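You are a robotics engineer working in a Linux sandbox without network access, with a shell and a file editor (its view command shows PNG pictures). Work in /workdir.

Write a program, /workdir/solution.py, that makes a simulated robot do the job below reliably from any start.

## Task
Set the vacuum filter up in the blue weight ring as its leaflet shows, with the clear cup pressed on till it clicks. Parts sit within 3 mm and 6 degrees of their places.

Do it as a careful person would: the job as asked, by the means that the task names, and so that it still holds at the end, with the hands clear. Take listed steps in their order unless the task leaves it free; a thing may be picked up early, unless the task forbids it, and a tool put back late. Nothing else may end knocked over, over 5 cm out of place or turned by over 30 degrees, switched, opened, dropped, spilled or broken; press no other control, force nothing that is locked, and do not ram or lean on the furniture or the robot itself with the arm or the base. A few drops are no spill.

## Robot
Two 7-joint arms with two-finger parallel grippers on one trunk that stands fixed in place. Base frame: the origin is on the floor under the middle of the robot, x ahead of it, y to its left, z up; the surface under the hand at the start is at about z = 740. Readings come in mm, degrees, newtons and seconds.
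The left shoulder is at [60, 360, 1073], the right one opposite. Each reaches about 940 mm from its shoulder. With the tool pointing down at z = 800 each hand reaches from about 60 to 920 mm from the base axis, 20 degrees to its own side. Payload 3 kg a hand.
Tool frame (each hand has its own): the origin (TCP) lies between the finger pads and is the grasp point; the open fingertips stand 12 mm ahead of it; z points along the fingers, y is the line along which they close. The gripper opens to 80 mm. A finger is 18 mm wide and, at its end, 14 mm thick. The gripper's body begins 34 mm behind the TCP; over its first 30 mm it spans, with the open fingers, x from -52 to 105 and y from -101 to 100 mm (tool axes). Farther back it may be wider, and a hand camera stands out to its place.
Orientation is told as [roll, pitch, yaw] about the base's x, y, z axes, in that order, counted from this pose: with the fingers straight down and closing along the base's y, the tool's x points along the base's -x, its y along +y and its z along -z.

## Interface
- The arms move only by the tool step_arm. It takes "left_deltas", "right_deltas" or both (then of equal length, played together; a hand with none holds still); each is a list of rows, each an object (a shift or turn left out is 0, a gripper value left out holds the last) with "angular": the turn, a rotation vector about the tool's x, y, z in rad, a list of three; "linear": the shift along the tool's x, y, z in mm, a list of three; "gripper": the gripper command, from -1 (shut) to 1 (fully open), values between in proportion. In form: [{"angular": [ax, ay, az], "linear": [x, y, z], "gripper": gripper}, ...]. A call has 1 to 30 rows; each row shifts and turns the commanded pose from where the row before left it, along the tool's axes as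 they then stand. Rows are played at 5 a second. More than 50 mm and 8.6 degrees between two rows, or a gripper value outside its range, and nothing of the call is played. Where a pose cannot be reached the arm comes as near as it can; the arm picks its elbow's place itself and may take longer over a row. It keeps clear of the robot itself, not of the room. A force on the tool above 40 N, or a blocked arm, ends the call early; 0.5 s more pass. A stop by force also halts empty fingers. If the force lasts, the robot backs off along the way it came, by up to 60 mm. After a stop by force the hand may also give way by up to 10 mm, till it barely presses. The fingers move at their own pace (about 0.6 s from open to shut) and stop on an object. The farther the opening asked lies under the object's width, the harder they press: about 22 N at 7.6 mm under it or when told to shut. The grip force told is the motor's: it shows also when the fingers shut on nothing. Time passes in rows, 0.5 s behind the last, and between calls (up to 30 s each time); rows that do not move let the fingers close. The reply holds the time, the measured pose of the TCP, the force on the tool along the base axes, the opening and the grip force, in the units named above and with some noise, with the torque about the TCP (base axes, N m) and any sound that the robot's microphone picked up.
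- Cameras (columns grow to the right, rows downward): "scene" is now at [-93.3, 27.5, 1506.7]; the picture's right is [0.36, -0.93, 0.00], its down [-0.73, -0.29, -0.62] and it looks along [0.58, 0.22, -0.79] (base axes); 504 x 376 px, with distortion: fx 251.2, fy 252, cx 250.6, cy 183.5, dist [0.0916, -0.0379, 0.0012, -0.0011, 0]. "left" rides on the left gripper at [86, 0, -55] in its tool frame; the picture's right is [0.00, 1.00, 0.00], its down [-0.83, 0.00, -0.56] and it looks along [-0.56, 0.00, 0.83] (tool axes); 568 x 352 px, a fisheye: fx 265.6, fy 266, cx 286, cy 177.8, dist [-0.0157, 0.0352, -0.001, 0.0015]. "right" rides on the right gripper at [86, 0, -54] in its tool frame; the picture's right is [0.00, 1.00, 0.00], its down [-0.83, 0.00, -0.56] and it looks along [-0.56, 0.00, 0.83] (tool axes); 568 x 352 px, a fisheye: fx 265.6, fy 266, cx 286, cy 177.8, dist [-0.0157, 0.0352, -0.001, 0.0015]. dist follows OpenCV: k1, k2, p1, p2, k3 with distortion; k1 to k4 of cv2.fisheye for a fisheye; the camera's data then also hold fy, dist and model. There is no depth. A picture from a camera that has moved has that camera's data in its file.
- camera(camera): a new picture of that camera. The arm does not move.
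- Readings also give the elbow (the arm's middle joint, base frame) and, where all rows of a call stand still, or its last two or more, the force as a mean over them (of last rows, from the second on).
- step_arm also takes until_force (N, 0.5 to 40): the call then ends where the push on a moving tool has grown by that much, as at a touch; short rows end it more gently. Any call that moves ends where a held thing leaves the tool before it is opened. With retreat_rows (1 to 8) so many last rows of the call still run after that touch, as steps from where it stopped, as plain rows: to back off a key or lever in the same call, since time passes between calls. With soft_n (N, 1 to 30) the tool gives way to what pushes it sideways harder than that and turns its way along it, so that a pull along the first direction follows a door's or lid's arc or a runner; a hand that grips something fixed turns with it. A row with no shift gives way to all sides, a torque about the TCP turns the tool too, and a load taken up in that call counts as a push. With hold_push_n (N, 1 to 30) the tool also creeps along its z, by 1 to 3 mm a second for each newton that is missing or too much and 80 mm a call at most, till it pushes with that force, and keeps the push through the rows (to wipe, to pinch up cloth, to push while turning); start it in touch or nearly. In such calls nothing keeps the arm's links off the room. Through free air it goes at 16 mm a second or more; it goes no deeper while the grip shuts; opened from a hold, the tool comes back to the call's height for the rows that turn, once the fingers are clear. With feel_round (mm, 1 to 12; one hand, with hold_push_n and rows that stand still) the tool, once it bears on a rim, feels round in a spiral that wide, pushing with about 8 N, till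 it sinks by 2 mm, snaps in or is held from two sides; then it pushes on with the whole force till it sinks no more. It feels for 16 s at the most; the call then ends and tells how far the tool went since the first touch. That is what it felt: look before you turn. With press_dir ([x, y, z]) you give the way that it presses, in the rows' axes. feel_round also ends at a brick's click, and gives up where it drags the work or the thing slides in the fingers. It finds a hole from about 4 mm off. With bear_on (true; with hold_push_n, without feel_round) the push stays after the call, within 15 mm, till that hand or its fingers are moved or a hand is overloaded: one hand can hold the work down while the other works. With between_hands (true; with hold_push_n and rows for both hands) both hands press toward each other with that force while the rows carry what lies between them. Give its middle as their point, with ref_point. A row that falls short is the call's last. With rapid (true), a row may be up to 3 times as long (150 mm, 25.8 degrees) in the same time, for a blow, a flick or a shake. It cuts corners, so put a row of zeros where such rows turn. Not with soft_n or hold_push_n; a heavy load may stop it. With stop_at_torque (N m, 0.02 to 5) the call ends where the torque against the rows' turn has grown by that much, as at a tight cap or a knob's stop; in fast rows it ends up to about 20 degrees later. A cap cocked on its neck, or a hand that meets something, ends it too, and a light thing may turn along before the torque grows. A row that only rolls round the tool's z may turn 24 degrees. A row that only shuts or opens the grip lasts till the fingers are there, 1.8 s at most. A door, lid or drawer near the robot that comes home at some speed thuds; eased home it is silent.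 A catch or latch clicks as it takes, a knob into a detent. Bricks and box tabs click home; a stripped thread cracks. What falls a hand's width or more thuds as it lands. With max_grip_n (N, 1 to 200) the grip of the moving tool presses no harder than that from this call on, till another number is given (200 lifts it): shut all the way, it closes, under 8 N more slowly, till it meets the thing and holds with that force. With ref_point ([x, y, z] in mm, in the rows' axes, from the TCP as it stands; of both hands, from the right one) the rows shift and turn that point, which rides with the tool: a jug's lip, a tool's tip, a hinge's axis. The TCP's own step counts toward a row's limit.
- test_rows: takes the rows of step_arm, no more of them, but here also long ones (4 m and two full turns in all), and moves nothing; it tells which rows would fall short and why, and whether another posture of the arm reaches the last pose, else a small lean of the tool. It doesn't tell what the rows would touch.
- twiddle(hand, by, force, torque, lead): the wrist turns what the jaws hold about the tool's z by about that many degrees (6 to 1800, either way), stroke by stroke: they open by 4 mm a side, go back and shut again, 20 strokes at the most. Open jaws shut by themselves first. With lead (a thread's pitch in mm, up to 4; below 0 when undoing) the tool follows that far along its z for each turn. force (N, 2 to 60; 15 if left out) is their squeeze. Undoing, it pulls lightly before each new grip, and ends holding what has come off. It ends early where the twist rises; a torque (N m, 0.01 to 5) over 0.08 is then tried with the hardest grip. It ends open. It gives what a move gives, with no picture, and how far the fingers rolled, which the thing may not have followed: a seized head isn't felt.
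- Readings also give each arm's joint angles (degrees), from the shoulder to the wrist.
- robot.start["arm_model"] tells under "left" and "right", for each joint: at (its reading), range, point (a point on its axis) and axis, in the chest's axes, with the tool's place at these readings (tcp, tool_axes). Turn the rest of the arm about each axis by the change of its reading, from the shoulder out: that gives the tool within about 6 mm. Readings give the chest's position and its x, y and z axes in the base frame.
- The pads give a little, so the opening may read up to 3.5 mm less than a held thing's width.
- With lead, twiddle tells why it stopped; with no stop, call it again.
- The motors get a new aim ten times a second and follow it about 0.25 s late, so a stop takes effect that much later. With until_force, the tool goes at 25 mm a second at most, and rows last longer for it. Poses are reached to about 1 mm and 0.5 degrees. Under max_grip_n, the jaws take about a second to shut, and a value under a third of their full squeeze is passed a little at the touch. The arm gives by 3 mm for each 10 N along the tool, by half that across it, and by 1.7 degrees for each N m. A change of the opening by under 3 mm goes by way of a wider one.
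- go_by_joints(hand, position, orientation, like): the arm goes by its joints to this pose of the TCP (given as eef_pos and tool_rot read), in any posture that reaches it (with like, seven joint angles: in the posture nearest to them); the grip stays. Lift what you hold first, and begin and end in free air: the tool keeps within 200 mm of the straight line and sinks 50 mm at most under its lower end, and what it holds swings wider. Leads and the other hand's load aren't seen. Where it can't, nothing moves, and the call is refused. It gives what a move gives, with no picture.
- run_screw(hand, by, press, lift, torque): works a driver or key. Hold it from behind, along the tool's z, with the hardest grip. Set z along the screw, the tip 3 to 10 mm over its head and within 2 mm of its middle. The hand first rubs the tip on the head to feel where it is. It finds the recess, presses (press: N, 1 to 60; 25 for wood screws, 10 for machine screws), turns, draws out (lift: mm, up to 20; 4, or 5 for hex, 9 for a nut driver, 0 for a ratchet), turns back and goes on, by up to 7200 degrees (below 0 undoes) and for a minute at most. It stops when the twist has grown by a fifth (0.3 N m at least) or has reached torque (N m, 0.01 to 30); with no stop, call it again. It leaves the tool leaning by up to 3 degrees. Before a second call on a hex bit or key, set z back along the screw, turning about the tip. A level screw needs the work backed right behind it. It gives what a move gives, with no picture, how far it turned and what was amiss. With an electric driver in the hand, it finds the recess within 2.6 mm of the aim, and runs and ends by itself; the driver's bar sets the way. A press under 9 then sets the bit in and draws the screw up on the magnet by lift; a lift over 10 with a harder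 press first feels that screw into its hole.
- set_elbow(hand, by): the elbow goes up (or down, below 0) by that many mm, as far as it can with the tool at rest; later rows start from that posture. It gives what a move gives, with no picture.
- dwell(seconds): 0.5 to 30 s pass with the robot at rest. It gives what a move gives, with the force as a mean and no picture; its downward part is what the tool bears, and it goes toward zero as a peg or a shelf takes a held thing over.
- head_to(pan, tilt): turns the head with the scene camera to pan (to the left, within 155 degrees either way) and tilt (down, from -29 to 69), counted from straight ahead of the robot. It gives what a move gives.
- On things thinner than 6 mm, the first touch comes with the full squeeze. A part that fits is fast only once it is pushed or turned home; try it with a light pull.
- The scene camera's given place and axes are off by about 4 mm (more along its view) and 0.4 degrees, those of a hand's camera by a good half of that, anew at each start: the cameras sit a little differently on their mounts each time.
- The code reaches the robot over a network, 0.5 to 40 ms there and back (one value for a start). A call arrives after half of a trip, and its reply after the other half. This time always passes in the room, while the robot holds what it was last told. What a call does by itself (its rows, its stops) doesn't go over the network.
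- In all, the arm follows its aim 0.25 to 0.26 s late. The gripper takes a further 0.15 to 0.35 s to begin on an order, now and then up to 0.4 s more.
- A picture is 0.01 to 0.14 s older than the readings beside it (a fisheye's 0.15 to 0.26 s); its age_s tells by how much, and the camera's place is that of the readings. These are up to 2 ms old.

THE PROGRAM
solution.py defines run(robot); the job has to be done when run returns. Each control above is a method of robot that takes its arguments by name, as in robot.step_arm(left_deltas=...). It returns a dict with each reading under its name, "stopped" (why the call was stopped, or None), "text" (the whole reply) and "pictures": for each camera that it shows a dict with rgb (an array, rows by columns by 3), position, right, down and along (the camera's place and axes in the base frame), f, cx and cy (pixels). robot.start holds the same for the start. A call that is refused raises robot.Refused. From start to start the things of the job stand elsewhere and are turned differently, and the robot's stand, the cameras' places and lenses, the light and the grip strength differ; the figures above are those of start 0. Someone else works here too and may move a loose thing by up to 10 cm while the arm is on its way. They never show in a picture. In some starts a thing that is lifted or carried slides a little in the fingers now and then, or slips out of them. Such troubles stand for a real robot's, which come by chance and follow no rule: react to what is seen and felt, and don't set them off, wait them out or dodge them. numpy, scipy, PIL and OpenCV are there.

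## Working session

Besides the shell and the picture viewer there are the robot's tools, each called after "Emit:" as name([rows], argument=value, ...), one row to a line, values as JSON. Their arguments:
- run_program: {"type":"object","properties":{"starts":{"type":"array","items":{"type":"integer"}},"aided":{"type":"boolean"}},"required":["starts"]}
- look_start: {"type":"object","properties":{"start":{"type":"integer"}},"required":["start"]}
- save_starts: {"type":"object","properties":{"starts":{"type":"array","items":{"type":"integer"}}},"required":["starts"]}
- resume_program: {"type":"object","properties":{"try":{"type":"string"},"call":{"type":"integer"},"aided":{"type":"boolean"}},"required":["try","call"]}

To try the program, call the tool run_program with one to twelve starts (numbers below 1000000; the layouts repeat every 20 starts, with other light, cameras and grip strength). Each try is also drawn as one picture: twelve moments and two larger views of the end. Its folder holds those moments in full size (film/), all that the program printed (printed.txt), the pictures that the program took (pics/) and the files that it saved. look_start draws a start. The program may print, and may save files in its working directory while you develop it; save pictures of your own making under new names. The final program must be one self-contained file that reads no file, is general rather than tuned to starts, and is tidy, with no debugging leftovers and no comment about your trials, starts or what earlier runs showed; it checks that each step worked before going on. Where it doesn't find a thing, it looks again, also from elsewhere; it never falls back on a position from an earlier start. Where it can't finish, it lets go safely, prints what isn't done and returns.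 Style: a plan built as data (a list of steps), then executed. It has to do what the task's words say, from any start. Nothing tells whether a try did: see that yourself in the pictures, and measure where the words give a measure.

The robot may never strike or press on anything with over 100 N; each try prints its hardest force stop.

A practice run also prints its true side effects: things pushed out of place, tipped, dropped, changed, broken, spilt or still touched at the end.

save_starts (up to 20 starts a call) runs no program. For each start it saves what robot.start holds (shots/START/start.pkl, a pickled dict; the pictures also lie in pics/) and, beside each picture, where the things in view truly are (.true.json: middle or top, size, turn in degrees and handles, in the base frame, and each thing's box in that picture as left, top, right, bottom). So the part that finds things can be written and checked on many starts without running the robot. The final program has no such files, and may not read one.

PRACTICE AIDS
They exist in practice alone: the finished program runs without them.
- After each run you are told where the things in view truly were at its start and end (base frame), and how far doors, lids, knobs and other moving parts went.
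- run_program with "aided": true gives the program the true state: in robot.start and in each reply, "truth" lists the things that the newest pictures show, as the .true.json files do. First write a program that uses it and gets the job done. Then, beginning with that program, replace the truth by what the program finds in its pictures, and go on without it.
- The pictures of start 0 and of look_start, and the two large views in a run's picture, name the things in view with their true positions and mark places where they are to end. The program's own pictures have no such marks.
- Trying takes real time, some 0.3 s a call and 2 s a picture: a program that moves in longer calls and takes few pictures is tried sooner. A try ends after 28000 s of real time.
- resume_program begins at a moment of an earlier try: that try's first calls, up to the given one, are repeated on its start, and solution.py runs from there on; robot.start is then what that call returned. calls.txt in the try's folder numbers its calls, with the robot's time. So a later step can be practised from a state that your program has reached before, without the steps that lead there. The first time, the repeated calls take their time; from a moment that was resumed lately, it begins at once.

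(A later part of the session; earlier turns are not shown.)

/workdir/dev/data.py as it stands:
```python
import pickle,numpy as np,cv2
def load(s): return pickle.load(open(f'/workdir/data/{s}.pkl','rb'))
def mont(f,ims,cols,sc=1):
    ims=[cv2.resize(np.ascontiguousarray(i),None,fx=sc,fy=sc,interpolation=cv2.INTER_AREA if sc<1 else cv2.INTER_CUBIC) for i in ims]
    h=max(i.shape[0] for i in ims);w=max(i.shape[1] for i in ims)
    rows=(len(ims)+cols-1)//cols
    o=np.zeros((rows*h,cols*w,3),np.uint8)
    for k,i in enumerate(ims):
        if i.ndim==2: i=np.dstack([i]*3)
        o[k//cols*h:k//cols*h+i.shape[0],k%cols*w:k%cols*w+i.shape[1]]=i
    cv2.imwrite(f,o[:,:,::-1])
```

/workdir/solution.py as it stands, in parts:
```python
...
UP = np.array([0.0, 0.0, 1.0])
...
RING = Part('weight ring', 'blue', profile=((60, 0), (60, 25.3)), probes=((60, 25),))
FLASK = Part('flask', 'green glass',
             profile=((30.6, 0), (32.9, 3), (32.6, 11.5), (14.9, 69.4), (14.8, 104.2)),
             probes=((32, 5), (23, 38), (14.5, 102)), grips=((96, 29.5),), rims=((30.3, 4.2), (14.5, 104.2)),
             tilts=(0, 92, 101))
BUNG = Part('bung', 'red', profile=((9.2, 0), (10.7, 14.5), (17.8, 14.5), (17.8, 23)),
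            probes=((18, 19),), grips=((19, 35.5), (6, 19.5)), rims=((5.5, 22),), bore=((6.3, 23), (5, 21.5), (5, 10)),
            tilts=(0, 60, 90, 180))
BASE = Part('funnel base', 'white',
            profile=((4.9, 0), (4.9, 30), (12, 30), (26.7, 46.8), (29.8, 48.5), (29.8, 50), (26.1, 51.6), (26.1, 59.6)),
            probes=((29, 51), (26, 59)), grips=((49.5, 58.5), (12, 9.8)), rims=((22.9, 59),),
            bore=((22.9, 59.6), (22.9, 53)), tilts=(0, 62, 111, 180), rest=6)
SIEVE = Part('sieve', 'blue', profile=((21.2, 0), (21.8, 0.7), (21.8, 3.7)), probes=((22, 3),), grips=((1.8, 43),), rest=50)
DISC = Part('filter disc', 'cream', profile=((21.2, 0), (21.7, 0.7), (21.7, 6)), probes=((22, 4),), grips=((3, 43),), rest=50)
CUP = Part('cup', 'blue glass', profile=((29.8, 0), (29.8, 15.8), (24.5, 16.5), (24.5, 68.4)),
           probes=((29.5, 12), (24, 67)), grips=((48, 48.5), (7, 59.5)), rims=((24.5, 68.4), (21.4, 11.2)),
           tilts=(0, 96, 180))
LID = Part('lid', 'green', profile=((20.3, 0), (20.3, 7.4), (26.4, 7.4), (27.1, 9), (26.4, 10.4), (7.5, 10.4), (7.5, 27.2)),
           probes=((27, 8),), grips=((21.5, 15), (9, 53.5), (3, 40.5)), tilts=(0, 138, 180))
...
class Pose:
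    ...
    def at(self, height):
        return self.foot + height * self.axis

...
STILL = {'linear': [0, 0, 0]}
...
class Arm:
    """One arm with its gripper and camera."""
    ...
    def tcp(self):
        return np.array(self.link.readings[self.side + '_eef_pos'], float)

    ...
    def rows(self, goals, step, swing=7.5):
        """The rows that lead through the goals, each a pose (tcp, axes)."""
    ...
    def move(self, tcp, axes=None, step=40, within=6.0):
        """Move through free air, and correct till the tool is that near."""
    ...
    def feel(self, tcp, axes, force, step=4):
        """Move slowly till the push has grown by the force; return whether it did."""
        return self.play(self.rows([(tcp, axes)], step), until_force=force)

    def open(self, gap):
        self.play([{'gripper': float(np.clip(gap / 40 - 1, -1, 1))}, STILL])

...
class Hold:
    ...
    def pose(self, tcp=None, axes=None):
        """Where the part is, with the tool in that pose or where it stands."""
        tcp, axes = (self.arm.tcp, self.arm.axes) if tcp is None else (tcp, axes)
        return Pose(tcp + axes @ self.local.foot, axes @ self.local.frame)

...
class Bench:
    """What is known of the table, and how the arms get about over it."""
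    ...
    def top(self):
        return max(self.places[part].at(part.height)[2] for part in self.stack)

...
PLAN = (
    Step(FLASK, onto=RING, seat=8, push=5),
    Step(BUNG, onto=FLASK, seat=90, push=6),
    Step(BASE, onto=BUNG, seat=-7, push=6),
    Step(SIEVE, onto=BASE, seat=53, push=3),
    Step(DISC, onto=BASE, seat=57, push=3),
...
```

Emit:
run_program(starts=[48,51,54,55,57,58,59], aided=true)

```text
start 48: the program ran to its end; ended at 556 s after 346 calls; force stops 0; side effects: none; picture: runs/020_start48/film.png
truly, at the start (base frame, mm): flask weight ring middle [489.0, -50.0, 753.0], turned 165.0 degrees; side-arm flask middle [662.0, 4.0, 792.0], turned -168.0 degrees; rubber bung middle [731.0, -183.0, 751.0], turned -4.0 degrees; funnel base middle [661.0, -251.0, 776.0], turned -103.0 degrees; sieve plate middle [585.0, -233.0, 792.0], turned -103.0 degrees; filter disc middle [512.0, -216.0, 793.0], turned -103.0 degrees; funnel lid middle [512.0, 112.0, 753.0], turned -44.0 degrees; funnel cup middle [613.0, 139.0, 774.0], turned 76.0 degrees; shipping label middle [665.0, -450.0, 815.0], turned -90.0 degrees; tails jar middle [570.0, -325.0, 761.0], turned -90.0 degrees; main jar middle [540.0, -405.0, 761.0], turned -90.0 degrees; label feeder middle [691.0, -450.0, 777.0], turned -90.0 degrees; funnel stand middle [585.0, -233.0, 765.0], turned -103.0 degrees; heads jar middle [540.0, -485.0, 761.0], turned -90.0 degrees; cold pack middle [455.0, -440.0, 751.0], turned -90.0 degrees; exhaust poppet middle [576.0, 280.0, 757.0], turned -90.0 degrees
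truly, at the end (base frame, mm): flask weight ring middle [489.0, -50.0, 753.0], turned 165.0 degrees; side-arm flask middle [486.0, -50.0, 800.0], turned -178.0 degrees; rubber bung middle [489.0, -50.0, 849.0], turned 4.0 degrees; funnel base middle [490.0, -50.0, 861.0], turned -93.0 degrees; filter disc middle [489.0, -50.0, 891.0], turned -92.0 degrees; funnel lid middle [489.0, -50.0, 956.0], turned -64.0 degrees; funnel cup middle [490.0, -50.0, 916.0], turned 66.0 degrees; cold pack middle [455.0, -440.0, 751.0], turned -90.0 degrees; inlet strainer middle [480.0, 490.0, 752.0], turned -90.0 degrees; exhaust cap middle [480.0, 410.0, 755.0], turned -90.0 degrees; heads jar middle [540.0, -485.0, 761.0], turned -90.0 degrees; main jar middle [540.0, -405.0, 761.0], turned -90.0 degrees; brown carton left bottom flap middle [478.0, -645.0, 748.0], turned to 0.0 degrees (shut 90.0, open 0.0); brass thumb nut middle [545.0, 515.0, 748.0], turned -90.0 degrees; brass thumb nut middle [545.0, 455.0, 748.0], turned -90.0 degrees; drive coupling middle [545.0, 390.0, 750.0], turned -90.0 degrees
truly, parts that move: brown carton left bottom flap turns from 90 (shut) to 0 (open) degrees: 0 at the start, 0 to 0 on the way, 0 at the end; brown carton front bottom flap turns from 90 (shut) to 0 (open) degrees: 0 at the start, 0 to 0 on the way, 0 at the end; brown carton left wall turns from 90 (shut) to 0 (open) degrees: 2 at the start, 2 to 2 on the way, 2 at the end
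Setback: the cup is no longer where it was
The vacuum filter is set up.

start 51: the program ran to its end; ended at 547 s after 330 calls; force stops 0; side effects: none; picture: runs/020_start51/film.png
truly, at the start (base frame, mm): flask weight ring middle [408.0, 112.0, 753.0], turned -57.0 degrees; side-arm flask middle [375.0, -57.0, 792.0], turned -52.0 degrees; rubber bung middle [402.0, 264.0, 751.0], turned -93.0 degrees; funnel base middle [532.0, -175.0, 776.0], turned -80.0 degrees; sieve plate middle [456.0, -188.0, 792.0], turned -80.0 degrees; filter disc middle [382.0, -201.0, 793.0], turned -80.0 degrees; funnel lid middle [569.0, 127.0, 753.0], turned -116.0 degrees; funnel cup middle [552.0, -79.0, 774.0], turned 45.0 degrees; pump vane middle [475.0, 330.0, 771.0], turned -90.0 degrees; pump vane middle [522.0, 330.0, 771.0], turned -90.0 degrees; exhaust poppet middle [426.0, 330.0, 757.0], turned -90.0 degrees; slotted rotor middle [574.0, 330.0, 782.0], turned -90.0 degrees; rotor stand middle [500.0, 330.0, 753.0], turned -90.0 degrees; drive coupling middle [395.0, 440.0, 750.0], turned -90.0 degrees; shipping label middle [515.0, -400.0, 815.0], turned -90.0 degrees; exhaust cap middle [330.0, 460.0, 755.0], turned -90.0 degrees
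truly, at the end (base frame, mm): flask weight ring middle [408.0, 112.0, 753.0], turned -57.0 degrees; side-arm flask middle [410.0, 110.0, 800.0], turned -42.0 degrees; rubber bung middle [409.0, 112.0, 849.0], turned -75.0 degrees; funnel base middle [408.0, 112.0, 861.0], turned -71.0 degrees; filter disc middle [409.0, 113.0, 891.0], turned -70.0 degrees; funnel lid middle [408.0, 112.0, 956.0], turned -127.0 degrees; funnel cup middle [408.0, 112.0, 916.0], turned 45.0 degrees; shipping label middle [515.0, -400.0, 815.0], turned -90.0 degrees; exhaust cap middle [330.0, 460.0, 755.0], turned -90.0 degrees; heads jar middle [390.0, -435.0, 761.0], turned -90.0 degrees; brass thumb nut middle [395.0, 505.0, 748.0], turned -90.0 degrees; inlet strainer middle [330.0, 540.0, 752.0], turned -90.0 degrees; drive coupling middle [395.0, 440.0, 750.0], turned -90.0 degrees; brass thumb nut middle [395.0, 565.0, 748.0], turned -90.0 degrees; pump block middle [490.0, 520.0, 775.0], turned -90.0 degrees; brown carton left wall middle [415.0, -595.0, 748.0], turned to 2.0 degrees (shut 90.0, open 0.0)
truly, parts that move: brown carton left wall turns from 90 (shut) to 0 (open) degrees: 2 at the start, 2 to 2 on the way, 2 at the end; brown carton left bottom flap turns from 90 (shut) to 0 (open) degrees: 0 at the start, 0 to 0 on the way, 0 at the end
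Setback: the flask is no longer where it was
The vacuum filter is set up.

start 54: the program ran to its end; ended at 544 s after 323 calls; force stops 0; side effects: none; picture: runs/020_start54/film.png
truly, at the start (base frame, mm): flask weight ring middle [401.0, -110.0, 753.0], turned -115.0 degrees; side-arm flask middle [469.0, 47.0, 792.0], turned 129.0 degrees; rubber bung middle [571.0, -142.0, 751.0], turned -53.0 degrees; funnel base middle [473.0, -267.0, 776.0], turned -81.0 degrees; sieve plate middle [396.0, -278.0, 792.0], turned -81.0 degrees; filter disc middle [322.0, -289.0, 793.0], turned -81.0 degrees; funnel lid middle [648.0, 132.0, 753.0], turned 49.0 degrees; funnel cup middle [329.0, 52.0, 774.0], turned -17.0 degrees; slotted rotor middle [574.0, 230.0, 782.0], turned -90.0 degrees; funnel stand middle [396.0, -278.0, 765.0], turned -81.0 degrees; pump vane middle [522.0, 230.0, 771.0], turned -90.0 degrees; tails jar middle [420.0, -375.0, 761.0], turned -90.0 degrees; pump vane middle [475.0, 230.0, 771.0], turned -90.0 degrees; rotor stand middle [500.0, 230.0, 753.0], turned -90.0 degrees; shipping label middle [515.0, -500.0, 815.0], turned -90.0 degrees; exhaust poppet middle [426.0, 230.0, 757.0], turned -90.0 degrees
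truly, at the end (base frame, mm): flask weight ring middle [401.0, -110.0, 753.0], turned -115.0 degrees; side-arm flask middle [400.0, -107.0, 800.0], turned 118.0 degrees; rubber bung middle [402.0, -109.0, 849.0], turned -93.0 degrees; funnel base middle [402.0, -109.0, 861.0], turned -72.0 degrees; sieve plate middle [403.0, -110.0, 886.0], turned -72.0 degrees; filter disc middle [402.0, -110.0, 891.0], turned -82.0 degrees; funnel lid middle [402.0, -110.0, 956.0], turned -11.0 degrees; funnel cup middle [402.0, -109.0, 916.0], turned -18.0 degrees; shipping label middle [515.0, -500.0, 815.0], turned -90.0 degrees; heads jar middle [390.0, -535.0, 761.0], turned -90.0 degrees; main jar middle [390.0, -455.0, 761.0], turned -90.0 degrees; brass thumb nut middle [395.0, 465.0, 748.0], turned -90.0 degrees; inlet strainer middle [330.0, 440.0, 752.0], turned -90.0 degrees; cold pack middle [305.0, -490.0, 751.0], turned -90.0 degrees; label feeder middle [541.0, -500.0, 777.0], turned -90.0 degrees; tails jar middle [420.0, -375.0, 761.0], turned -90.0 degrees
truly, parts that move: brown carton left wall turns from 90 (shut) to 0 (open) degrees: 2 at the start, 2 to 2 on the way, 2 at the end
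Setback: the bung is no longer where it was
The vacuum filter is set up.

start 55: the program ran to its end; ended at 439 s after 287 calls; force stops 0; side effects: none; picture: runs/020_start55/film.png
truly, at the start (base frame, mm): flask weight ring middle [372.0, 24.0, 753.0], turned 88.0 degrees; side-arm flask middle [537.0, 244.0, 792.0], turned -87.0 degrees; rubber bung middle [607.0, -58.0, 751.0], turned -176.0 degrees; funnel base middle [510.0, -132.0, 776.0], turned -91.0 degrees; sieve plate middle [432.0, -130.0, 792.0], turned -91.0 degrees; filter disc middle [357.0, -129.0, 793.0], turned -91.0 degrees; funnel lid middle [399.0, 145.0, 753.0], turned 48.0 degrees; funnel cup middle [524.0, 36.0, 774.0], turned -22.0 degrees; shipping label middle [515.0, -350.0, 815.0], turned -90.0 degrees; label feeder middle [541.0, -350.0, 777.0], turned -90.0 degrees; pump vane middle [475.0, 380.0, 771.0], turned -90.0 degrees; pump vane middle [522.0, 380.0, 771.0], turned -90.0 degrees; slotted rotor middle [574.0, 380.0, 782.0], turned -90.0 degrees; exhaust poppet middle [426.0, 380.0, 757.0], turned -90.0 degrees; rotor stand middle [500.0, 380.0, 753.0], turned -90.0 degrees; tails jar middle [420.0, -225.0, 761.0], turned -90.0 degrees
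truly, at the end (base frame, mm): flask weight ring middle [372.0, 24.0, 753.0], turned 88.0 degrees; side-arm flask middle [371.0, 22.0, 800.0], turned -107.0 degrees; rubber bung middle [372.0, 25.0, 849.0], turned -150.0 degrees; funnel base middle [373.0, 25.0, 861.0], turned -91.0 degrees; filter disc middle [373.0, 25.0, 891.0], turned -61.0 degrees; funnel lid middle [372.0, 25.0, 956.0], turned 67.0 degrees; funnel cup middle [373.0, 25.0, 916.0], turned 29.0 degrees; exhaust cap middle [330.0, 510.0, 755.0], turned -90.0 degrees; shipping label middle [515.0, -350.0, 815.0], turned -90.0 degrees; drive coupling middle [395.0, 490.0, 750.0], turned -90.0 degrees; brown carton left wall middle [415.0, -545.0, 748.0], turned to 2.0 degrees (shut 90.0, open 0.0); heads jar middle [390.0, -385.0, 761.0], turned -90.0 degrees; brown carton left bottom flap middle [328.0, -545.0, 748.0], turned to 0.0 degrees (shut 90.0, open 0.0); brass thumb nut middle [395.0, 555.0, 748.0], turned -90.0 degrees; inlet strainer middle [330.0, 590.0, 752.0], turned -90.0 degrees; pump vane middle [475.0, 380.0, 771.0], turned -90.0 degrees
truly, parts that move: brown carton left wall turns from 90 (shut) to 0 (open) degrees: 2 at the start, 2 to 2 on the way, 2 at the end; brown carton left bottom flap turns from 90 (shut) to 0 (open) degrees: 0 at the start, 0 to 0 on the way, 0 at the end; brown carton front bottom flap turns from 90 (shut) to 0 (open) degrees: 0 at the start, 0 to 0 on the way, 0 at the end; brown carton left top flap turns from 90 (shut) to 0 (open) degrees: 0 at the start, 0 to 0 on the way, 0 at the end
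The vacuum filter is set up.

start 57: the program ran to its end; ended at 454 s after 290 calls; force stops 0; side effects: none; picture: runs/020_start57/film.png
truly, at the start (base frame, mm): flask weight ring middle [433.0, 89.0, 753.0], turned -173.0 degrees; side-arm flask middle [579.0, 52.0, 792.0], turned -61.0 degrees; rubber bung middle [600.0, 172.0, 751.0], turned 132.0 degrees; funnel base middle [527.0, -232.0, 776.0], turned -111.0 degrees; sieve plate middle [454.0, -204.0, 792.0], turned -111.0 degrees; filter disc middle [384.0, -177.0, 793.0], turned -111.0 degrees; funnel lid middle [307.0, 30.0, 753.0], turned 175.0 degrees; funnel cup middle [369.0, -56.0, 774.0], turned -104.0 degrees; pump vane middle [475.0, 280.0, 771.0], turned -90.0 degrees; funnel stand middle [454.0, -204.0, 765.0], turned -111.0 degrees; pump vane middle [522.0, 280.0, 771.0], turned -90.0 degrees; exhaust poppet middle [426.0, 280.0, 757.0], turned -90.0 degrees; slotted rotor middle [574.0, 280.0, 782.0], turned -90.0 degrees; rotor stand middle [500.0, 280.0, 753.0], turned -90.0 degrees; vacuum filter leaflet middle [788.0, -56.0, 873.0], turned -90.0 degrees; drive coupling middle [395.0, 390.0, 750.0], turned -90.0 degrees
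truly, at the end (base frame, mm): flask weight ring middle [433.0, 89.0, 753.0], turned -173.0 degrees; side-arm flask middle [433.0, 86.0, 800.0], turned -61.0 degrees; rubber bung middle [433.0, 89.0, 849.0], turned 76.0 degrees; funnel base middle [433.0, 88.0, 861.0], turned -63.0 degrees; sieve plate middle [432.0, 88.0, 886.0], turned -91.0 degrees; filter disc middle [432.0, 88.0, 891.0], turned -101.0 degrees; funnel lid middle [432.0, 89.0, 956.0], turned 175.0 degrees; funnel cup middle [433.0, 88.0, 916.0], turned -94.0 degrees; shipping label middle [515.0, -450.0, 815.0], turned -90.0 degrees; heads jar middle [390.0, -485.0, 761.0], turned -90.0 degrees; inlet strainer middle [330.0, 490.0, 752.0], turned -90.0 degrees; brass thumb nut middle [395.0, 515.0, 748.0], turned -90.0 degrees; brass thumb nut middle [395.0, 455.0, 748.0], turned -90.0 degrees; main jar middle [390.0, -405.0, 761.0], turned -90.0 degrees; exhaust cap middle [330.0, 410.0, 755.0], turned -90.0 degrees; cold pack middle [305.0, -440.0, 751.0], turned -90.0 degrees
truly, parts that move: brown carton left wall turns from 90 (shut) to 0 (open) degrees: 2 at the start, 2 to 2 on the way, 2 at the end; brown carton left bottom flap turns from 90 (shut) to 0 (open) degrees: 0 at the start, 0 to 0 on the way, 0 at the end
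The vacuum filter is set up.

start 58: the program ran to its end; ended at 387 s after 257 calls; force stops 0; side effects: none; picture: runs/020_start58/film.png
truly, at the start (base frame, mm): flask weight ring middle [699.0, 90.0, 753.0], turned -107.0 degrees; side-arm flask middle [702.0, 303.0, 792.0], turned 68.0 degrees; rubber bung middle [535.0, 183.0, 751.0], turned 102.0 degrees; funnel base middle [656.0, -53.0, 776.0], turned -86.0 degrees; sieve plate middle [578.0, -58.0, 792.0], turned -86.0 degrees; filter disc middle [503.0, -63.0, 793.0], turned -86.0 degrees; funnel lid middle [470.0, 316.0, 753.0], turned -3.0 degrees; funnel cup middle [509.0, 41.0, 774.0], turned 149.0 degrees; tails jar middle [570.0, -175.0, 761.0], turned -90.0 degrees; main jar middle [540.0, -255.0, 761.0], turned -90.0 degrees; funnel stand middle [578.0, -58.0, 765.0], turned -86.0 degrees; shipping label middle [665.0, -300.0, 815.0], turned -90.0 degrees; cold pack middle [455.0, -290.0, 751.0], turned -90.0 degrees; heads jar middle [540.0, -335.0, 761.0], turned -90.0 degrees; exhaust poppet middle [576.0, 430.0, 757.0], turned -90.0 degrees; label feeder middle [691.0, -300.0, 777.0], turned -90.0 degrees
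truly, at the end (base frame, mm): flask weight ring middle [699.0, 90.0, 753.0], turned -107.0 degrees; side-arm flask middle [700.0, 92.0, 800.0], turned 58.0 degrees; rubber bung middle [699.0, 90.0, 849.0], turned 122.0 degrees; funnel base middle [700.0, 89.0, 861.0], turned -117.0 degrees; filter disc middle [700.0, 89.0, 891.0], turned -86.0 degrees; funnel lid middle [699.0, 90.0, 956.0], turned -13.0 degrees; funnel cup middle [700.0, 89.0, 916.0], turned 159.0 degrees; exhaust cap middle [480.0, 560.0, 755.0], turned -90.0 degrees; brown carton left bottom flap middle [478.0, -495.0, 748.0], turned to 0.0 degrees (shut 90.0, open 0.0); brown carton front bottom flap middle [474.0, -525.0, 742.0], turned to 0.0 degrees (shut 90.0, open 0.0); inlet strainer middle [480.0, 640.0, 752.0], turned -90.0 degrees; drive coupling middle [545.0, 540.0, 750.0], turned -90.0 degrees; exhaust poppet middle [576.0, 430.0, 757.0], turned -90.0 degrees; brown carton left wall middle [565.0, -495.0, 748.0], turned to 2.0 degrees (shut 90.0, open 0.0); brass thumb nut middle [545.0, 605.0, 748.0], turned -90.0 degrees; brown carton back bottom flap middle [474.0, -675.0, 751.0], turned to 0.0 degrees (shut 90.0, open 0.0)
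truly, parts that move: brown carton left bottom flap turns from 90 (shut) to 0 (open) degrees: 0 at the start, 0 to 0 on the way, 0 at the end; brown carton front bottom flap turns from 90 (shut) to 0 (open) degrees: 0 at the start, 0 to 0 on the way, 0 at the end; brown carton left wall turns from 90 (shut) to 0 (open) degrees: 2 at the start, 2 to 2 on the way, 2 at the end; brown carton back bottom flap turns from 90 (shut) to 0 (open) degrees: 0 at the start, 0 to 0 on the way, 0 at the end
The vacuum filter is set up.

start 59: the program ran to its end; ended at 462 s after 291 calls; force stops 0; side effects: none; picture: runs/020_start59/film.png
truly, at the start (base frame, mm): flask weight ring middle [442.0, 99.0, 753.0], turned 92.0 degrees; side-arm flask middle [538.0, 269.0, 792.0], turned 102.0 degrees; rubber bung middle [382.0, 235.0, 751.0], turned -15.0 degrees; funnel base middle [550.0, -135.0, 776.0], turned -108.0 degrees; sieve plate middle [475.0, -111.0, 792.0], turned -108.0 degrees; filter disc middle [404.0, -88.0, 793.0], turned -108.0 degrees; funnel lid middle [301.0, 177.0, 753.0], turned 56.0 degrees; funnel cup middle [578.0, 137.0, 774.0], turned 137.0 degrees; pump vane middle [475.0, 380.0, 771.0], turned -90.0 degrees; pump vane middle [522.0, 380.0, 771.0], turned -90.0 degrees; slotted rotor middle [574.0, 380.0, 782.0], turned -90.0 degrees; exhaust poppet middle [426.0, 380.0, 757.0], turned -90.0 degrees; rotor stand middle [500.0, 380.0, 753.0], turned -90.0 degrees; drive coupling middle [395.0, 490.0, 750.0], turned -90.0 degrees; exhaust cap middle [330.0, 510.0, 755.0], turned -90.0 degrees; pump block middle [490.0, 570.0, 775.0], turned -90.0 degrees
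truly, at the end (base frame, mm): flask weight ring middle [442.0, 99.0, 753.0], turned 92.0 degrees; side-arm flask middle [441.0, 101.0, 800.0], turned 92.0 degrees; rubber bung middle [441.0, 99.0, 849.0], turned -46.0 degrees; funnel base middle [441.0, 98.0, 861.0], turned -86.0 degrees; sieve plate middle [442.0, 99.0, 886.0], turned -88.0 degrees; filter disc middle [442.0, 99.0, 891.0], turned -118.0 degrees; funnel lid middle [441.0, 99.0, 956.0], turned 55.0 degrees; funnel cup middle [441.0, 98.0, 916.0], turned 77.0 degrees; exhaust cap middle [330.0, 510.0, 755.0], turned -90.0 degrees; drive coupling middle [395.0, 490.0, 750.0], turned -90.0 degrees; shipping label middle [515.0, -350.0, 815.0], turned -90.0 degrees; brown carton left wall middle [415.0, -545.0, 748.0], turned to 2.0 degrees (shut 90.0, open 0.0); brass thumb nut middle [395.0, 555.0, 748.0], turned -90.0 degrees; heads jar middle [390.0, -385.0, 761.0], turned -90.0 degrees; brown carton left bottom flap middle [328.0, -545.0, 748.0], turned to 0.0 degrees (shut 90.0, open 0.0); inlet strainer middle [330.0, 590.0, 752.0], turned -90.0 degrees
truly, parts that move: brown carton left wall turns from 90 (shut) to 0 (open) degrees: 2 at the start, 2 to 2 on the way, 2 at the end; brown carton left bottom flap turns from 90 (shut) to 0 (open) degrees: 0 at the start, 0 to 0 on the way, 0 at the end; brown carton front bottom flap turns from 90 (shut) to 0 (open) degrees: 0 at the start, 0 to 0 on the way, 0 at the end; brown carton left top flap turns from 90 (shut) to 0 (open) degrees: 0 at the start, 0 to 0 on the way, 0 at the end; brown carton front top flap turns from 90 (shut) to 0 (open) degrees: 0 at the start, 0 to 0 on the way, 0 at the end
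The vacuum filter is set up.
```

```bash
cd /workdir; for s in 48 51 54; do echo == $s; grep -n -B3 -A8 setback runs/020_start$s/notes.txt | cut -c1-190; done; echo; grep -h -E 'unreach|USED|aside|\[call' runs/020_*/notes.txt | cut -c1-210
```

```text
== 48
43- 235 v35  placed   filter disc sup 0.77/219 foot [489.1 -50.2 888.1] tilt 3.0 err [ 0.1 -0.1  0.1] ttilt 0 off [-1.1  0.   0.1]
44- 236 v35  grasp    cup         direct True left cost 4.2 [ 0.  0. 60.] lean 0 48.5
45- 241 v36  look     cup         sup 0.00/319 foot [613.  139.9 740. ] tilt 0.0 err [-21.   72.9   0.2] ttilt 0
46: 241 v36  setback              the cup is no longer where it was
47- 254 v38  ring     weight ring sup 0.94/283 foot [489.1 -50.  740. ] tilt 0.0 err [ 0.1 -0.  -0.4] ttilt 0
48- 254 v38  placed   filter disc sup 0.73/225 foot [488.9 -50.6 888. ] tilt 2.3 err [-0.1 -0.5  0. ] ttilt 0 off [-1.1 -0.4  0. ]
49- 283 v44  identify cup         sup 0.70/935 foot [633.5  67.1 740. ] tilt 0.0 err [-0.5  0.1  0.2] ttilt 0 at [635.3  66.8] share 0.84
50- 284 v44  grasp    cup         direct True left cost 3.5 [ -0.   0. -30.] lean 0 48.5
51- 289 v45  look     cup         sup 0.87/320 foot [633.9  66.7 740. ] tilt 0.0 err [-0.1 -0.3  0.2] ttilt 0
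52- 292 v46  look     cup         sup 0.86/400 foot [634.   66.8 740. ] tilt 0.0 err [ 0.  -0.2  0.2] ttilt 0
53- 303 v47  slid     cup         sup 0.56/216 foot [489.1 -48.5 916.4] tilt 0.1 err [ 0.2 -0.5  0.6] ttilt 0 holderr [ 0.2 -0.5  0.4] by [0.  0.  0.2]
54- 303 v47  free     cup         sup 0.61/217 foot [488.7 -48.2 916.5] tilt 1.0 err [ 0.3 -0.5  0.7] ttilt 0 by [-0.4  0.3  0.1] 
== 51
2-  55 v13  cal      weight ring sup 0.93/763 foot [407.9 111.8 740. ] tilt 0.0 err [-0.1 -0.2 -0.4] ttilt 0 [ 0.7 -0.4 -4.7  0.2  0.1  0.1]
3-  56 v13  grasp    flask       direct True left cost 3.5 [ -0.   0. -50.] lean 0 29.5
4-  61 v14  look     flask       sup 0.09/310 foot [375.6 -54.4 740. ] tilt 0.0 err [-48.9  46.7   0.1] ttilt 0
5:  61 v14  setback              the flask is no longer where it was
6-  74 v16  ring     weight ring sup 0.93/497 foot [408.  111.5 740. ] tilt 0.0 err [-0.  -0.5 -0.4] ttilt 0
7- 100 v22  identify flask       sup 0.58/928 foot [ 424.4 -101.3  740. ] tilt 0.0 err [-0.1 -0.2  0.1] ttilt 0 at [ 424.5 -100.2] share 0.86
8- 101 v22  grasp    flask       direct True left cost 3.5 [ -0.   0. -50.] lean 0 29.5
9- 105 v23  look     flask       sup 0.67/311 foot [ 424.3 -101.3  740. ] tilt 0.0 err [-0.2 -0.2  0.1] ttilt 0
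10- 108 v24  look     flask       sup 0.75/374 foot [ 424.4 -101.3  740. ] tilt 0.0 err [-0.1 -0.3  0.1] ttilt 0
11- 122 v25  slid     flask       sup 0.77/328 foot [407.2 110.5 786. ] tilt 0.3 err [ 0.2 -0.3  0.1] ttilt 0 holderr [ 0.2 -0.3 -0.2] by [0.  0.  0.3]
12- 122 v25  free     flask       sup 0.79/330 foot [406.8 110.8 786.7] tilt 0.2 err [-0.3  0.2  0.8] ttilt 0 by [-0.4  0.3  0.7] 
13- 122 v25  target   weight ring sup 0.88/227 foot [407.8 111.7 740. ] tilt 0.0 err [-0.2 -0.3 -0.4] ttilt 0
== 54
10-  88 v17  placed   flask       sup 0.74/151 foot [ 402.3 -109.4  748.4] tilt 0.5 err [0.8 0.1 0.5] ttilt 0 off [0.1 0.1 0.4]
11-  89 v17  grasp    bung        direct True left cost 11.2 [ -0. -10. -10.] lean 10 35.5
12-  94 v18  look     bung        sup 0.06/131 foot [ 573.2 -144.8  740. ] tilt 0.0 err [83.2 58.2  0.5] ttilt 0
13:  94 v18  setback              the bung is no longer where it was
14- 107 v20  ring     weight ring sup 0.93/375 foot [ 401.6 -109.5  740. ] tilt 0.0 err [ 0.6  0.5 -0.4] ttilt 0
15- 107 v20  placed   flask       sup 0.72/275 foot [ 401.7 -109.5  748.1] tilt 0.3 err [ 0.5 -0.1  0.2] ttilt 0 off [0.1 0.2 0.1]
16- 133 v26  identify bung        sup 0.91/309 foot [ 489.7 -202.6  740. ] tilt 0.0 err [-0.3  0.4  0.5] ttilt 0 at [ 491.  -202.7] share 0.99
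17- 136 v26  grasp    bung        direct True right cost 51.7 [  0.  10. 100.] lean 10 35.5
18- 140 v27  look     bung        sup 0.88/116 foot [ 489.4 -202.4  740. ] tilt 0.0 err [-0.6  0.6  0.5] ttilt 0
19- 143 v28  look     bung        sup 0.94/131 foot [ 489.3 -202.2  740. ] tilt 0.0 err [-0.7  0.8  0.5] ttilt 0
20- 157 v29  slid     bung        sup 0.83/78 foot [ 401.8 -112.2  872.8] tilt 0.5 err [ 0.7  0.9 -0.7] ttilt 1 holderr [ 0.7  0.9 -0.3] by [ 0.   0.  -0.4]
21- 157 v29  free     bung        sup 0.97/76 foot [ 401.2 -112.1  872.8] tilt 0.3 err [ 0.2  0.9 -0.7] ttilt 1 by [-0.5  0.2  0.1] 

   [call 308 t 498] ['heard: snap'] None [492.1, -50.5, 933.2] [382.7, -502.8, 1078.6]
   [call 295 t 492] ['heard: snap'] stopped in row 8 (left hand): the force on the tool changed by as much [408.5, 112.5, 933.8] [382.2, -500.5, 1082.6]
   [call 289 t 481] ['heard: snap'] stopped in row 8 (right hand): the force on the tool changed by as muc [377.8, 499.3, 1081.2] [402.1, -109.5, 932.9]
   [call 250 t 384] ['heard: snap'] stopped in row 8 (left hand): the force on the tool changed by as much [372.3, 25.0, 933.2] [378.2, -497.6, 1078.8]
   [call 252 t 396] ['heard: snap'] stopped in row 8 (right hand): the force on the tool changed by as muc [378.0, 500.6, 1079.1] [433.5, 89.1, 933.9]
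   [call 224 t 334] ['heard: snap'] None [699.8, 89.1, 933.1] [380.5, -499.2, 1082.5]
 145 v24  free     funnel base sup 0.75/188 foot [444.7  96.1 878. ] tilt 3.2 err [ 1.4  0.2 -1.2] ttilt 3 by [ 3.4 -1.7 -1.4] USED
   [call 245 t 390] ['heard: snap'] stopped in row 8 (right hand): the force on the tool changed by as muc [376.4, 499.1, 1078.9] [441.1, 98.5, 933.6]
```

```bash
cd /workdir; grep -h -E 'placed +(sieve|filter)' runs/020_*/notes.txt | cut -c1-210; echo; grep -h -E 'down ' runs/020_*/notes.txt | sort -k4,4 | cut -c1-100
```

```text
 194 v29  placed   sieve       sup 0.96/88 foot [490.  -49.7 883. ] tilt 0.6 err [ 1.  -0.7 -1.1] ttilt 0 off [ 0.1  0.5 -1. ]
 226 v33  placed   filter disc sup 0.75/136 foot [488.  -48.9 890.4] tilt 2.4 err [-0.9  1.3  2.4] ttilt 0 off [-2.1  1.3  2.4]
 235 v35  placed   filter disc sup 0.77/219 foot [489.1 -50.2 888.1] tilt 3.0 err [ 0.1 -0.1  0.1] ttilt 0 off [-1.1  0.   0.1]
 254 v38  placed   filter disc sup 0.73/225 foot [488.9 -50.6 888. ] tilt 2.3 err [-0.1 -0.5  0. ] ttilt 0 off [-1.1 -0.4  0. ]
 236 v38  placed   sieve       sup 0.87/147 foot [409.8 111.5 883.9] tilt 3.3 err [ 0.9 -0.6 -0.2] ttilt 0 off [ 1.  -0.8 -0.1]
 271 v42  placed   filter disc sup 0.73/98 foot [409.5 113.  887.1] tilt 2.7 err [ 0.4  0.1 -0.9] ttilt 0 off [-0.   1.  -0.9]
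 229 v38  placed   sieve       sup 0.88/146 foot [ 403.8 -109.7  884.1] tilt 3.2 err [ 0.9 -0.8 -0. ] ttilt 0 off [ 0.8 -0.5  0.1]
 256 v42  placed   filter disc sup 0.85/143 foot [ 402.7 -109.1  890.6] tilt 4.3 err [0.8 0.7 2.6] ttilt 0 off [-0.1 -0.4  2.6]
 198 v29  placed   sieve       sup 0.89/146 foot [373.1  24.8 884.1] tilt 3.3 err [ 0.1 -0.3 -0.1] ttilt 0 off [ 0.9 -0.7  0.1]
 225 v33  placed   filter disc sup 0.88/144 foot [372.6  25.3 890. ] tilt 3.5 err [-0.3  0.2  2. ] ttilt 0 off [0.3 0.1 2. ]
 192 v29  placed   sieve       sup 0.90/144 foot [432.5  87.5 883.9] tilt 5.0 err [ 0.6 -0.7 -0.2] ttilt 0 off [ 0.  -1.  -0.1]
 224 v33  placed   filter disc sup 0.77/91 foot [432.7  87.9 887.4] tilt 3.1 err [ 0.6  0.  -0.6] ttilt 0 off [-0.4 -0.1 -0.6]
 174 v29  placed   sieve       sup 0.92/93 foot [699.4  88.7 883.1] tilt 0.7 err [ 0.4 -0.3 -1. ] ttilt 0 off [ 0.3 -0.2 -0.9]
 202 v33  placed   filter disc sup 0.80/101 foot [699.4  89.5 887.3] tilt 4.1 err [ 0.3  0.6 -0.7] ttilt 0 off [ 0.3  0.7 -0.7]
 189 v29  placed   sieve       sup 0.93/105 foot [441.9  98.1 883.2] tilt 1.8 err [ 0.9 -1.  -1. ] ttilt 0 off [ 1.3 -0.3 -0.8]
 219 v33  placed   filter disc sup 0.80/112 foot [440.4  99.1 887.5] tilt 4.5 err [-0.8  0.2 -0.5] ttilt 0 off [-0.1  0.9 -0.5]

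 111 v20  down     bung        off [-0.2 -0.3 -0.1] True clicks 0
 118 v20  down     bung        off [0.  0.4 0.6] True clicks 0
 120 v20  down     bung        off [ 0.1 -0.3  0.2] True clicks 0
 123 v20  down     bung        off [ 0.2 -0.2 -0. ] True clicks 0
 123 v20  down     bung        off [-0.6  0.2  0.7] True clicks 0
 165 v29  down     bung        off [ 0.6 -0.2 -0.3] True clicks 0
 169 v29  down     bung        off [1.1 0.5 0.3] True clicks 0
 224 v36  down     cup         off [ 1.1 -0.4  0.3] False clicks 1
 245 v36  down     cup         off [-0.  -0.2  0.1] True clicks 1
 250 v36  down     cup         off [ 0.3 -0.4  0. ] True clicks 1
 252 v36  down     cup         off [ 0.9  0.5 -0.2] True clicks 1
 289 v45  down     cup         off [ 0.9 -0.3 -0.1] True clicks 1
 295 v45  down     cup         off [0.2 0.3 0.3] True clicks 1
 308 v47  down     cup         off [ 2.5 -0.7  0.1] False clicks 1
 198 v32  down     filter disc off [-0.   0.3  0.7] True clicks 0
 215 v32  down     filter disc off [-1.  -0.2  0.7] True clicks 0
 220 v32  down     filter disc off [0.6 0.  0.6] True clicks 0
 221 v32  down     filter disc off [ 0.8 -0.8  0.6] True clicks 0
 222 v32  down     filter disc off [ 0.3 -0.2  0.7] True clicks 0
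 252 v41  down     filter disc off [0.5 0.1 0.7] True clicks 0
 267 v41  down     filter disc off [0.6 0.1 1. ] True clicks 0
  83 v16  down     flask       off [ 0.5 -0.9  0.1] True clicks 0
  83 v16  down     flask       off [-0.2 -0.4  0.1] True clicks 0
  84 v16  down     flask       off [ 0.4 -0.2  0.6] True clicks 0
  85 v16  down     flask       off [-0.1 -0.6  0.4] True clicks 0
  85 v16  down     flask       off [0.3 0.2 0.7] True clicks 0
  88 v16  down     flask       off [ 0.1 -0.2  0.6] True clicks 0
 130 v25  down     flask       off [ 1.1 -0.5  0.1] True clicks 0
 142 v24  down     funnel base off [ 0.5 -0.3 -0.1] True clicks 0
 153 v24  down     funnel base off [ 0.6 -0.1 -0.8] True clicks 0
 156 v24  down     funnel base off [ 0.1 -0.1  0.7] True clicks 0
 157 v24  down     funnel base off [0.4 0.3 0.9] True clicks 0
 160 v24  down     funnel base off [-0.1 -0.2  0.2] True clicks 0
 194 v33  down     funnel base off [ 1.3 -0.  -0.1] True clicks 0
 207 v33  down     funnel base off [1.  0.6 0.4] True clicks 0
 251 v40  down     lid         off [ 0.4 -0.5 -0.5] True clicks 0
 281 v40  down     lid         off [-0.2  0.4 -0.6] True clicks 0
 284 v40  down     lid         off [ 0.   1.3 -1.3] True clicks 0
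 285 v42  down     lid         off [ 0.   0.2 -1.7] True clicks 0
 317 v49  down     lid         off [-0.  -0.9  0.8] True clicks 0
 324 v49  down     lid         off [ 0.  -0.2 -0.3] True clicks 0
 340 v51  down     lid         off [-0.  -0.4 -0.8] True clicks 0
 170 v28  down     sieve       off [0.2 0.1 0.7] True clicks 0
 185 v28  down     sieve       off [ 0.2 -0.2  0.8] True clicks 0
 188 v28  down     sieve       off [-0.3 -0.1  0.8] True clicks 0
 190 v28  down     sieve       off [0.  0.6 0.8] True clicks 0
 194 v28  down     sieve       off [ 0.6 -1.1  0.7] True clicks 0
 225 v37  down     sieve       off [0.2 0.1 0.6] True clicks 0
 232 v37  down     sieve       off [0.  0.8 0.9] True clicks 0
```

```bash
cd /workdir; head -30 dev/drop.py | cut -c1-200; cat dev/lv.py; cat dev/vt.py | head -40; ls runs/020_start58 runs/020_start58/pics | head -30; du -sh runs; df -h /workdir | tail -1
```

```text
def _run(robot):
    job = Job(robot)
    rng = np.random.default_rng(int(abs(robot.start['pictures']['scene']['position'][0]*1000)))
    def search(part, views, low, high, z):
        return fit_pose(part, views, upright(likely_places(part, views, z, low, high)[0][1], z), sideways(4)).pose
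    job.search = search
    job.survey()
    job.check_hold = lambda tag: None
    for step in PLAN:
        part = step.part
        try:
            try: job.pick(step)
            except Setback as e:
                note('setback', part, None, e)
                for arm in job.arms:
                    if arm.tcp[2] < 900: arm.open(80); arm.move(arm.tcp + 80 * UP)
                job.hold = None
                continue
            arm = job.hold.arm
            c = grid_points([300, -250], [680, 300], 10, TABLE + 20).reshape(-1, 3)
            c = c[np.linalg.norm(c[:, :2] - arm.shoulder[:2], axis=1) < 680]
            d = np.minimum(job.distance(c), 70) + rng.uniform(0, 25, len(c))
            spot = c[d.argmax()]
            z = {FLASK: 790, BUNG: 874, BASE: 883, SIEVE: 912, DISC: 912, CUP: 917, LID: 972}[part] + step.grip
            tw = arm.bearing(spot)[0] + rng.uniform(-60, 60)
            job.travel(arm, np.r_[spot[:2], max(z, 960)], tool_axes([0, 0, tw]))
            v = arm.look(); DEV['log'][-1]['tag'] = 'hold ' + part.name; DEV['log'][-1]['hold'] = (job.hold.pose().foot, job.hold.pose().axis)
            lean = rng.choice([0, 10, 25]) if part is not FLASK else 35
            arm.move(np.r_[spot[:2], z], tool_axes([0, -lean, tw]))
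import sys,pickle; sys.path.insert(0,'/workdir/dev')
from vt import *
def logviews(run,cal=True):
    L=pickle.load(open(f'/workdir/runs/{run}/log.pkl','rb')); cams={'left':Camera(),'right':Camera()}; V=[]
    for l in L:
        c=cams[l['hand']]
        v=View(c,l['pic'],np.array(l['pos']),rpy(*l['rot']),l['gap']); v.T=tr(l); v.hand=l['hand']; v.notes=l['notes']; v.truth=l['truth']; v.call=l['call']; v.tag=l['tag']; v.hold=l.get('hold'); V.append(v)
        if cal: c.error=l['error']
    return V
import sys; sys.path.insert(0,'/workdir/dev')
from data import *
exec(open('/workdir/dev/p1.py').read())
import os
for _p in '23': exec(open(f'/workdir/dev/p{_p}.py').read())
np.set_printoptions(precision=2,suppress=True,linewidth=200)
def rpy(r,p,y): return Rotation.from_euler('xyz',[r,p,y],degrees=True).as_matrix()@np.diag([-1.,1.,-1.])
TN={'flask weight ring':RING,'side-arm flask':FLASK,'rubber bung':BUNG,'funnel base':BASE,'sieve plate':SIEVE,'filter disc':DISC,'funnel cup':CUP,'funnel lid':LID}
def tr(l):
    o={}
    for t in l['truth']:
        if t['name'] in TN:
            c=np.array(t['centre'][:2])
            if TN[t['name']] is FLASK: a=np.radians(t['yaw']); c=c-2.5*np.array([np.cos(a),np.sin(a)])
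            o[TN[t['name']]]=c
    return o
def views(s):
    L=load(s); cams={'left':Camera(),'right':Camera()}; V=[]
    for l in L[:-1]:
        v=View(cams[l['hand']],l['pic'],np.array(l['pos']),rpy(*l['rot']),l['gap']); v.tag=l['tag']; v.T=tr(l); v.hand=l['hand']; V.append(v)
    return V
def cal(V):
    C=[v for v in V if v.tag=='cal']
    g=likely_places(RING,C,TABLE,C[0].T[RING]-40,C[0].T[RING]+40)[0][1]
    return calibrate(C[0].camera,C,upright(g,TABLE))
def draw(v,part,pose,half=None,sc=5,others=(),gain=1.0,dots=True):
    P,T=edge_points(part,pose,v,others); uv=v.project(pose.place(P))
    c=(uv.max(0)+uv.min(0))/2 if len(uv) else v.project(pose.foot); half=half or (np.ptp(uv,axis=0).max()/2+8 if len(uv) else 40)
    sc=200/half
    g=np.stack(np.meshgrid(np.arange(400)/sc-half,np.arange(400)/sc-half),-1)
    q=(c-g).astype(np.float32); im=cv2.remap(v.rgb/v.camera.table_rgb,q[...,0],q[...,1],cv2.INTER_CUBIC)
    im=np.clip(110+(im-np.median(im))*110*gain if gain!=1 else im*110,0,255).astype(np.uint8)
    if dots:
        for p in (c-uv+half)*sc: cv2.circle(im,(int(round(p[0])),int(round(p[1]))),1,(255,255,0),-1)
    return im
TAG={k:v for k,v in TN.items()}
runs/020_start58:
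calls.txt
film
film.png
log.pkl
notes.txt
pics
printed.txt
solution.py

runs/020_start58/pics:
000_left.json
000_left.png
000_right.json
000_right.png
000_scene.json
000_scene.png
009_left.json
009_left.png
013_left.json
013_left.png
016_left.json
016_left.png
024_right.json
024_right.png
027_right.json
027_right.png
031_right.json
031_right.png
036_right.json
1.7G	runs
/dev/vda        252G  3.3G   78G   5% /
```

```bash
cd /workdir; cat > dev/p9.py <<'EOF'


# ---- development harness
import pickle, traceback, zlib
np.set_printoptions(precision=1, suppress=True, linewidth=200)
TN={'flask weight ring':RING,'side-arm flask':FLASK,'rubber bung':BUNG,'funnel base':BASE,'sieve plate':SIEVE,'filter disc':DISC,'funnel cup':CUP,'funnel lid':LID}
DEV=dict(truth={},log=[],calls=0,t=0,notes=[],count=None,done=set(),bench=None,rng=None)
NF=[]
def out(*a): NF.append(' '.join(str(x) for x in a))
class Spy:
    def __init__(s,robot): s._r=robot; s.start=robot.start; s.Refused=robot.Refused
    def __getattr__(s,name):
        f=getattr(s._r,name)
        def g(**k):
            b=DEV['bench']; r=None
            if name=='step_arm' and DEV['count'] is not None and b.hold and 'until_force' not in k:
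                key=b.hold.arm.side+'_deltas'; rows=k.get(key,[])
                for i,row in enumerate(rows):
                    DEV['count']-=np.linalg.norm(row.get('linear',[0,0,0]))
                    if DEV['count']<0:
                        DEV['count']=None
                        if i: f(**{key:rows[:i]})
                        r=f(**{key:[dict(row,gripper=min(1,(b.hold.width+16)/40-1))]+[STILL]*4}); out('   INJECT drop',b.hold.part.name,r.get(b.hold.arm.side+'_eef_pos'),[l for l in r['text'].split('\n') if 'heard' in l])
                        r=dict(f(**{key:[{'gripper':-1},STILL]}),stopped='the held thing left the tool'); break
            if r is None: r=f(**k)
            DEV['calls']+=1; DEV['t']=r.get('time_s',DEV['t'])
            t=r.get('truth')
            if t is not None and name=='camera':
                t=t.get('things',t) if isinstance(t,dict) else t
                DEV['all']=t; DEV['truth']={TN[q['name']]:q for q in t if q['name'] in TN}
            hd=[l for l in r.get('text','').split('\n') if 'heard' in l]
            if hd or (r.get('stopped') and 'as much as was asked' not in str(r['stopped'])): out('   [call %d t %.0f]'%(DEV['calls'],DEV['t']),hd,str(r.get('stopped'))[:70],r.get('left_eef_pos'),r.get('right_eef_pos'))
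            return r
        return g
_look=Arm.look
def look(s):
    v=_look(s); DEV['log'].append(dict(tag='',hand=s.side,pic=dict(v.lens),pos=v.tcp,rot=s.link.readings[s.side+'_tool_rot'],gap=v.gap,truth=DEV.get('all',[]),error=s.camera.error.copy(),table=s.camera.table_rgb,call=DEV['calls'],notes=[],places={p.name:(q.foot,q.frame) for p,q in DEV['bench'].places.items()})); return v
Arm.look=look
_init=Bench.__init__
def init(s,robot): DEV['bench']=s; _init(s,robot)
Bench.__init__=init
_close=Arm.close
def close(s):
    _close(s); b=DEV['bench']; part=PLAN[len(b.stack)-1].part; rng=DEV['rng']; DEV['count']=None
    if part not in DEV['done'] and rng.random()<FAULT.get('drop',{}).get(part.name,0):
        DEV['done'].add(part); near=np.linalg.norm(s.tcp[:2]-b.places[RING].foot[:2]); rise=max(0,b.top()+30+(s.tcp[2]-b.astray.get(part,s.tcp)[2])-s.tcp[2])
        lo,hi=FAULT.get('where',(0,1)); DEV['count']=rng.uniform(10,50) if part is FLASK else 10+rng.uniform(lo,hi)*(near+rise)
Arm.close=close
_let_go=let_go
def let_go(bench):
    h=bench.hold; rng=DEV['rng']; DEV['count']=None
    if FAULT.get('offset') and h.part.name in FAULT['offset'] and ('off',h.part) not in DEV['done']:
        DEV['done'].add(('off',h.part)); d=rng.uniform(*FAULT['offset'][h.part.name]); a=rng.uniform(0,6.28); t=h.arm.tcp+[d*np.cos(a),d*np.sin(a),0]
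        h.arm.move(h.arm.tcp+2*UP); h.arm.move(t+2*UP,within=.4); h.arm.feel(t-3*UP,h.arm.axes,3)
        out('   INJECT offset',h.part.name,(h.pose().foot-bench.places[BASE].foot),'tool',(h.pose().foot-bench.places[BASE].foot)@h.arm.axes)
    _let_go(bench)
def note(tag,part,fit,*more,hold=None):
    o='%4d v%-3d %-8s %-11s'%(DEV['calls'],len(DEV['log'])-1,tag,part.name if part else '')
    t=DEV['truth'].get(part)
    if fit is not None:
        o+=' sup %.2f/%d foot %s tilt %.1f'%(fit.support,fit.points,fit.pose.foot,fit.pose.tilt)
        if t:
            c=np.array(t['centre'],float)
            if part is FLASK: a=np.radians(t['yaw']); c[:2]-=2.5*np.array([np.cos(a),np.sin(a)])
            o+=' err %s ttilt %s'%(fit.pose.at(part.height/2)-c,t['tilt'])
            if hold is not None: o+=' holderr %s'%(hold.at(part.height/2)-c)
            if tag=='placed': o+=' true %s'%c
        if DEV['log']: DEV['log'][-1]['notes'].append((tag,part.name,fit.pose.foot,fit.pose.frame,None if hold is None else (hold.foot,hold.frame)))
    out(o,*more)
_run=run
def run(robot):
    DEV['rng']=np.random.default_rng(zlib.crc32(robot.start['pictures']['scene']['rgb'].tobytes())+FAULT.get('seed',0))
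    try: _run(Spy(robot))
    except Exception: out(traceback.format_exc()); print(traceback.format_exc().splitlines()[-1][:150])
    open('notes.txt','w').write('\n'.join(NF)+'\n')
    pickle.dump(DEV['log'],open('log.pkl','wb'))
EOF
cat > dev/mk.sh <<'EOF'
cd /workdir; cat dev/p[1-5].py dev/p9.py > solution.py; echo "FAULT=${1:-dict()}" >> solution.py; python3 -c "import ast;ast.parse(open('solution.py').read())"
EOF
sh dev/mk.sh "dict(offset={'sieve':(1.8,3.5),'filter disc':(1.8,3.5)})"; tail -1 solution.py
```

```text
FAULT=dict(offset={'sieve':(1.8,3.5),'filter disc':(1.8,3.5)})
```

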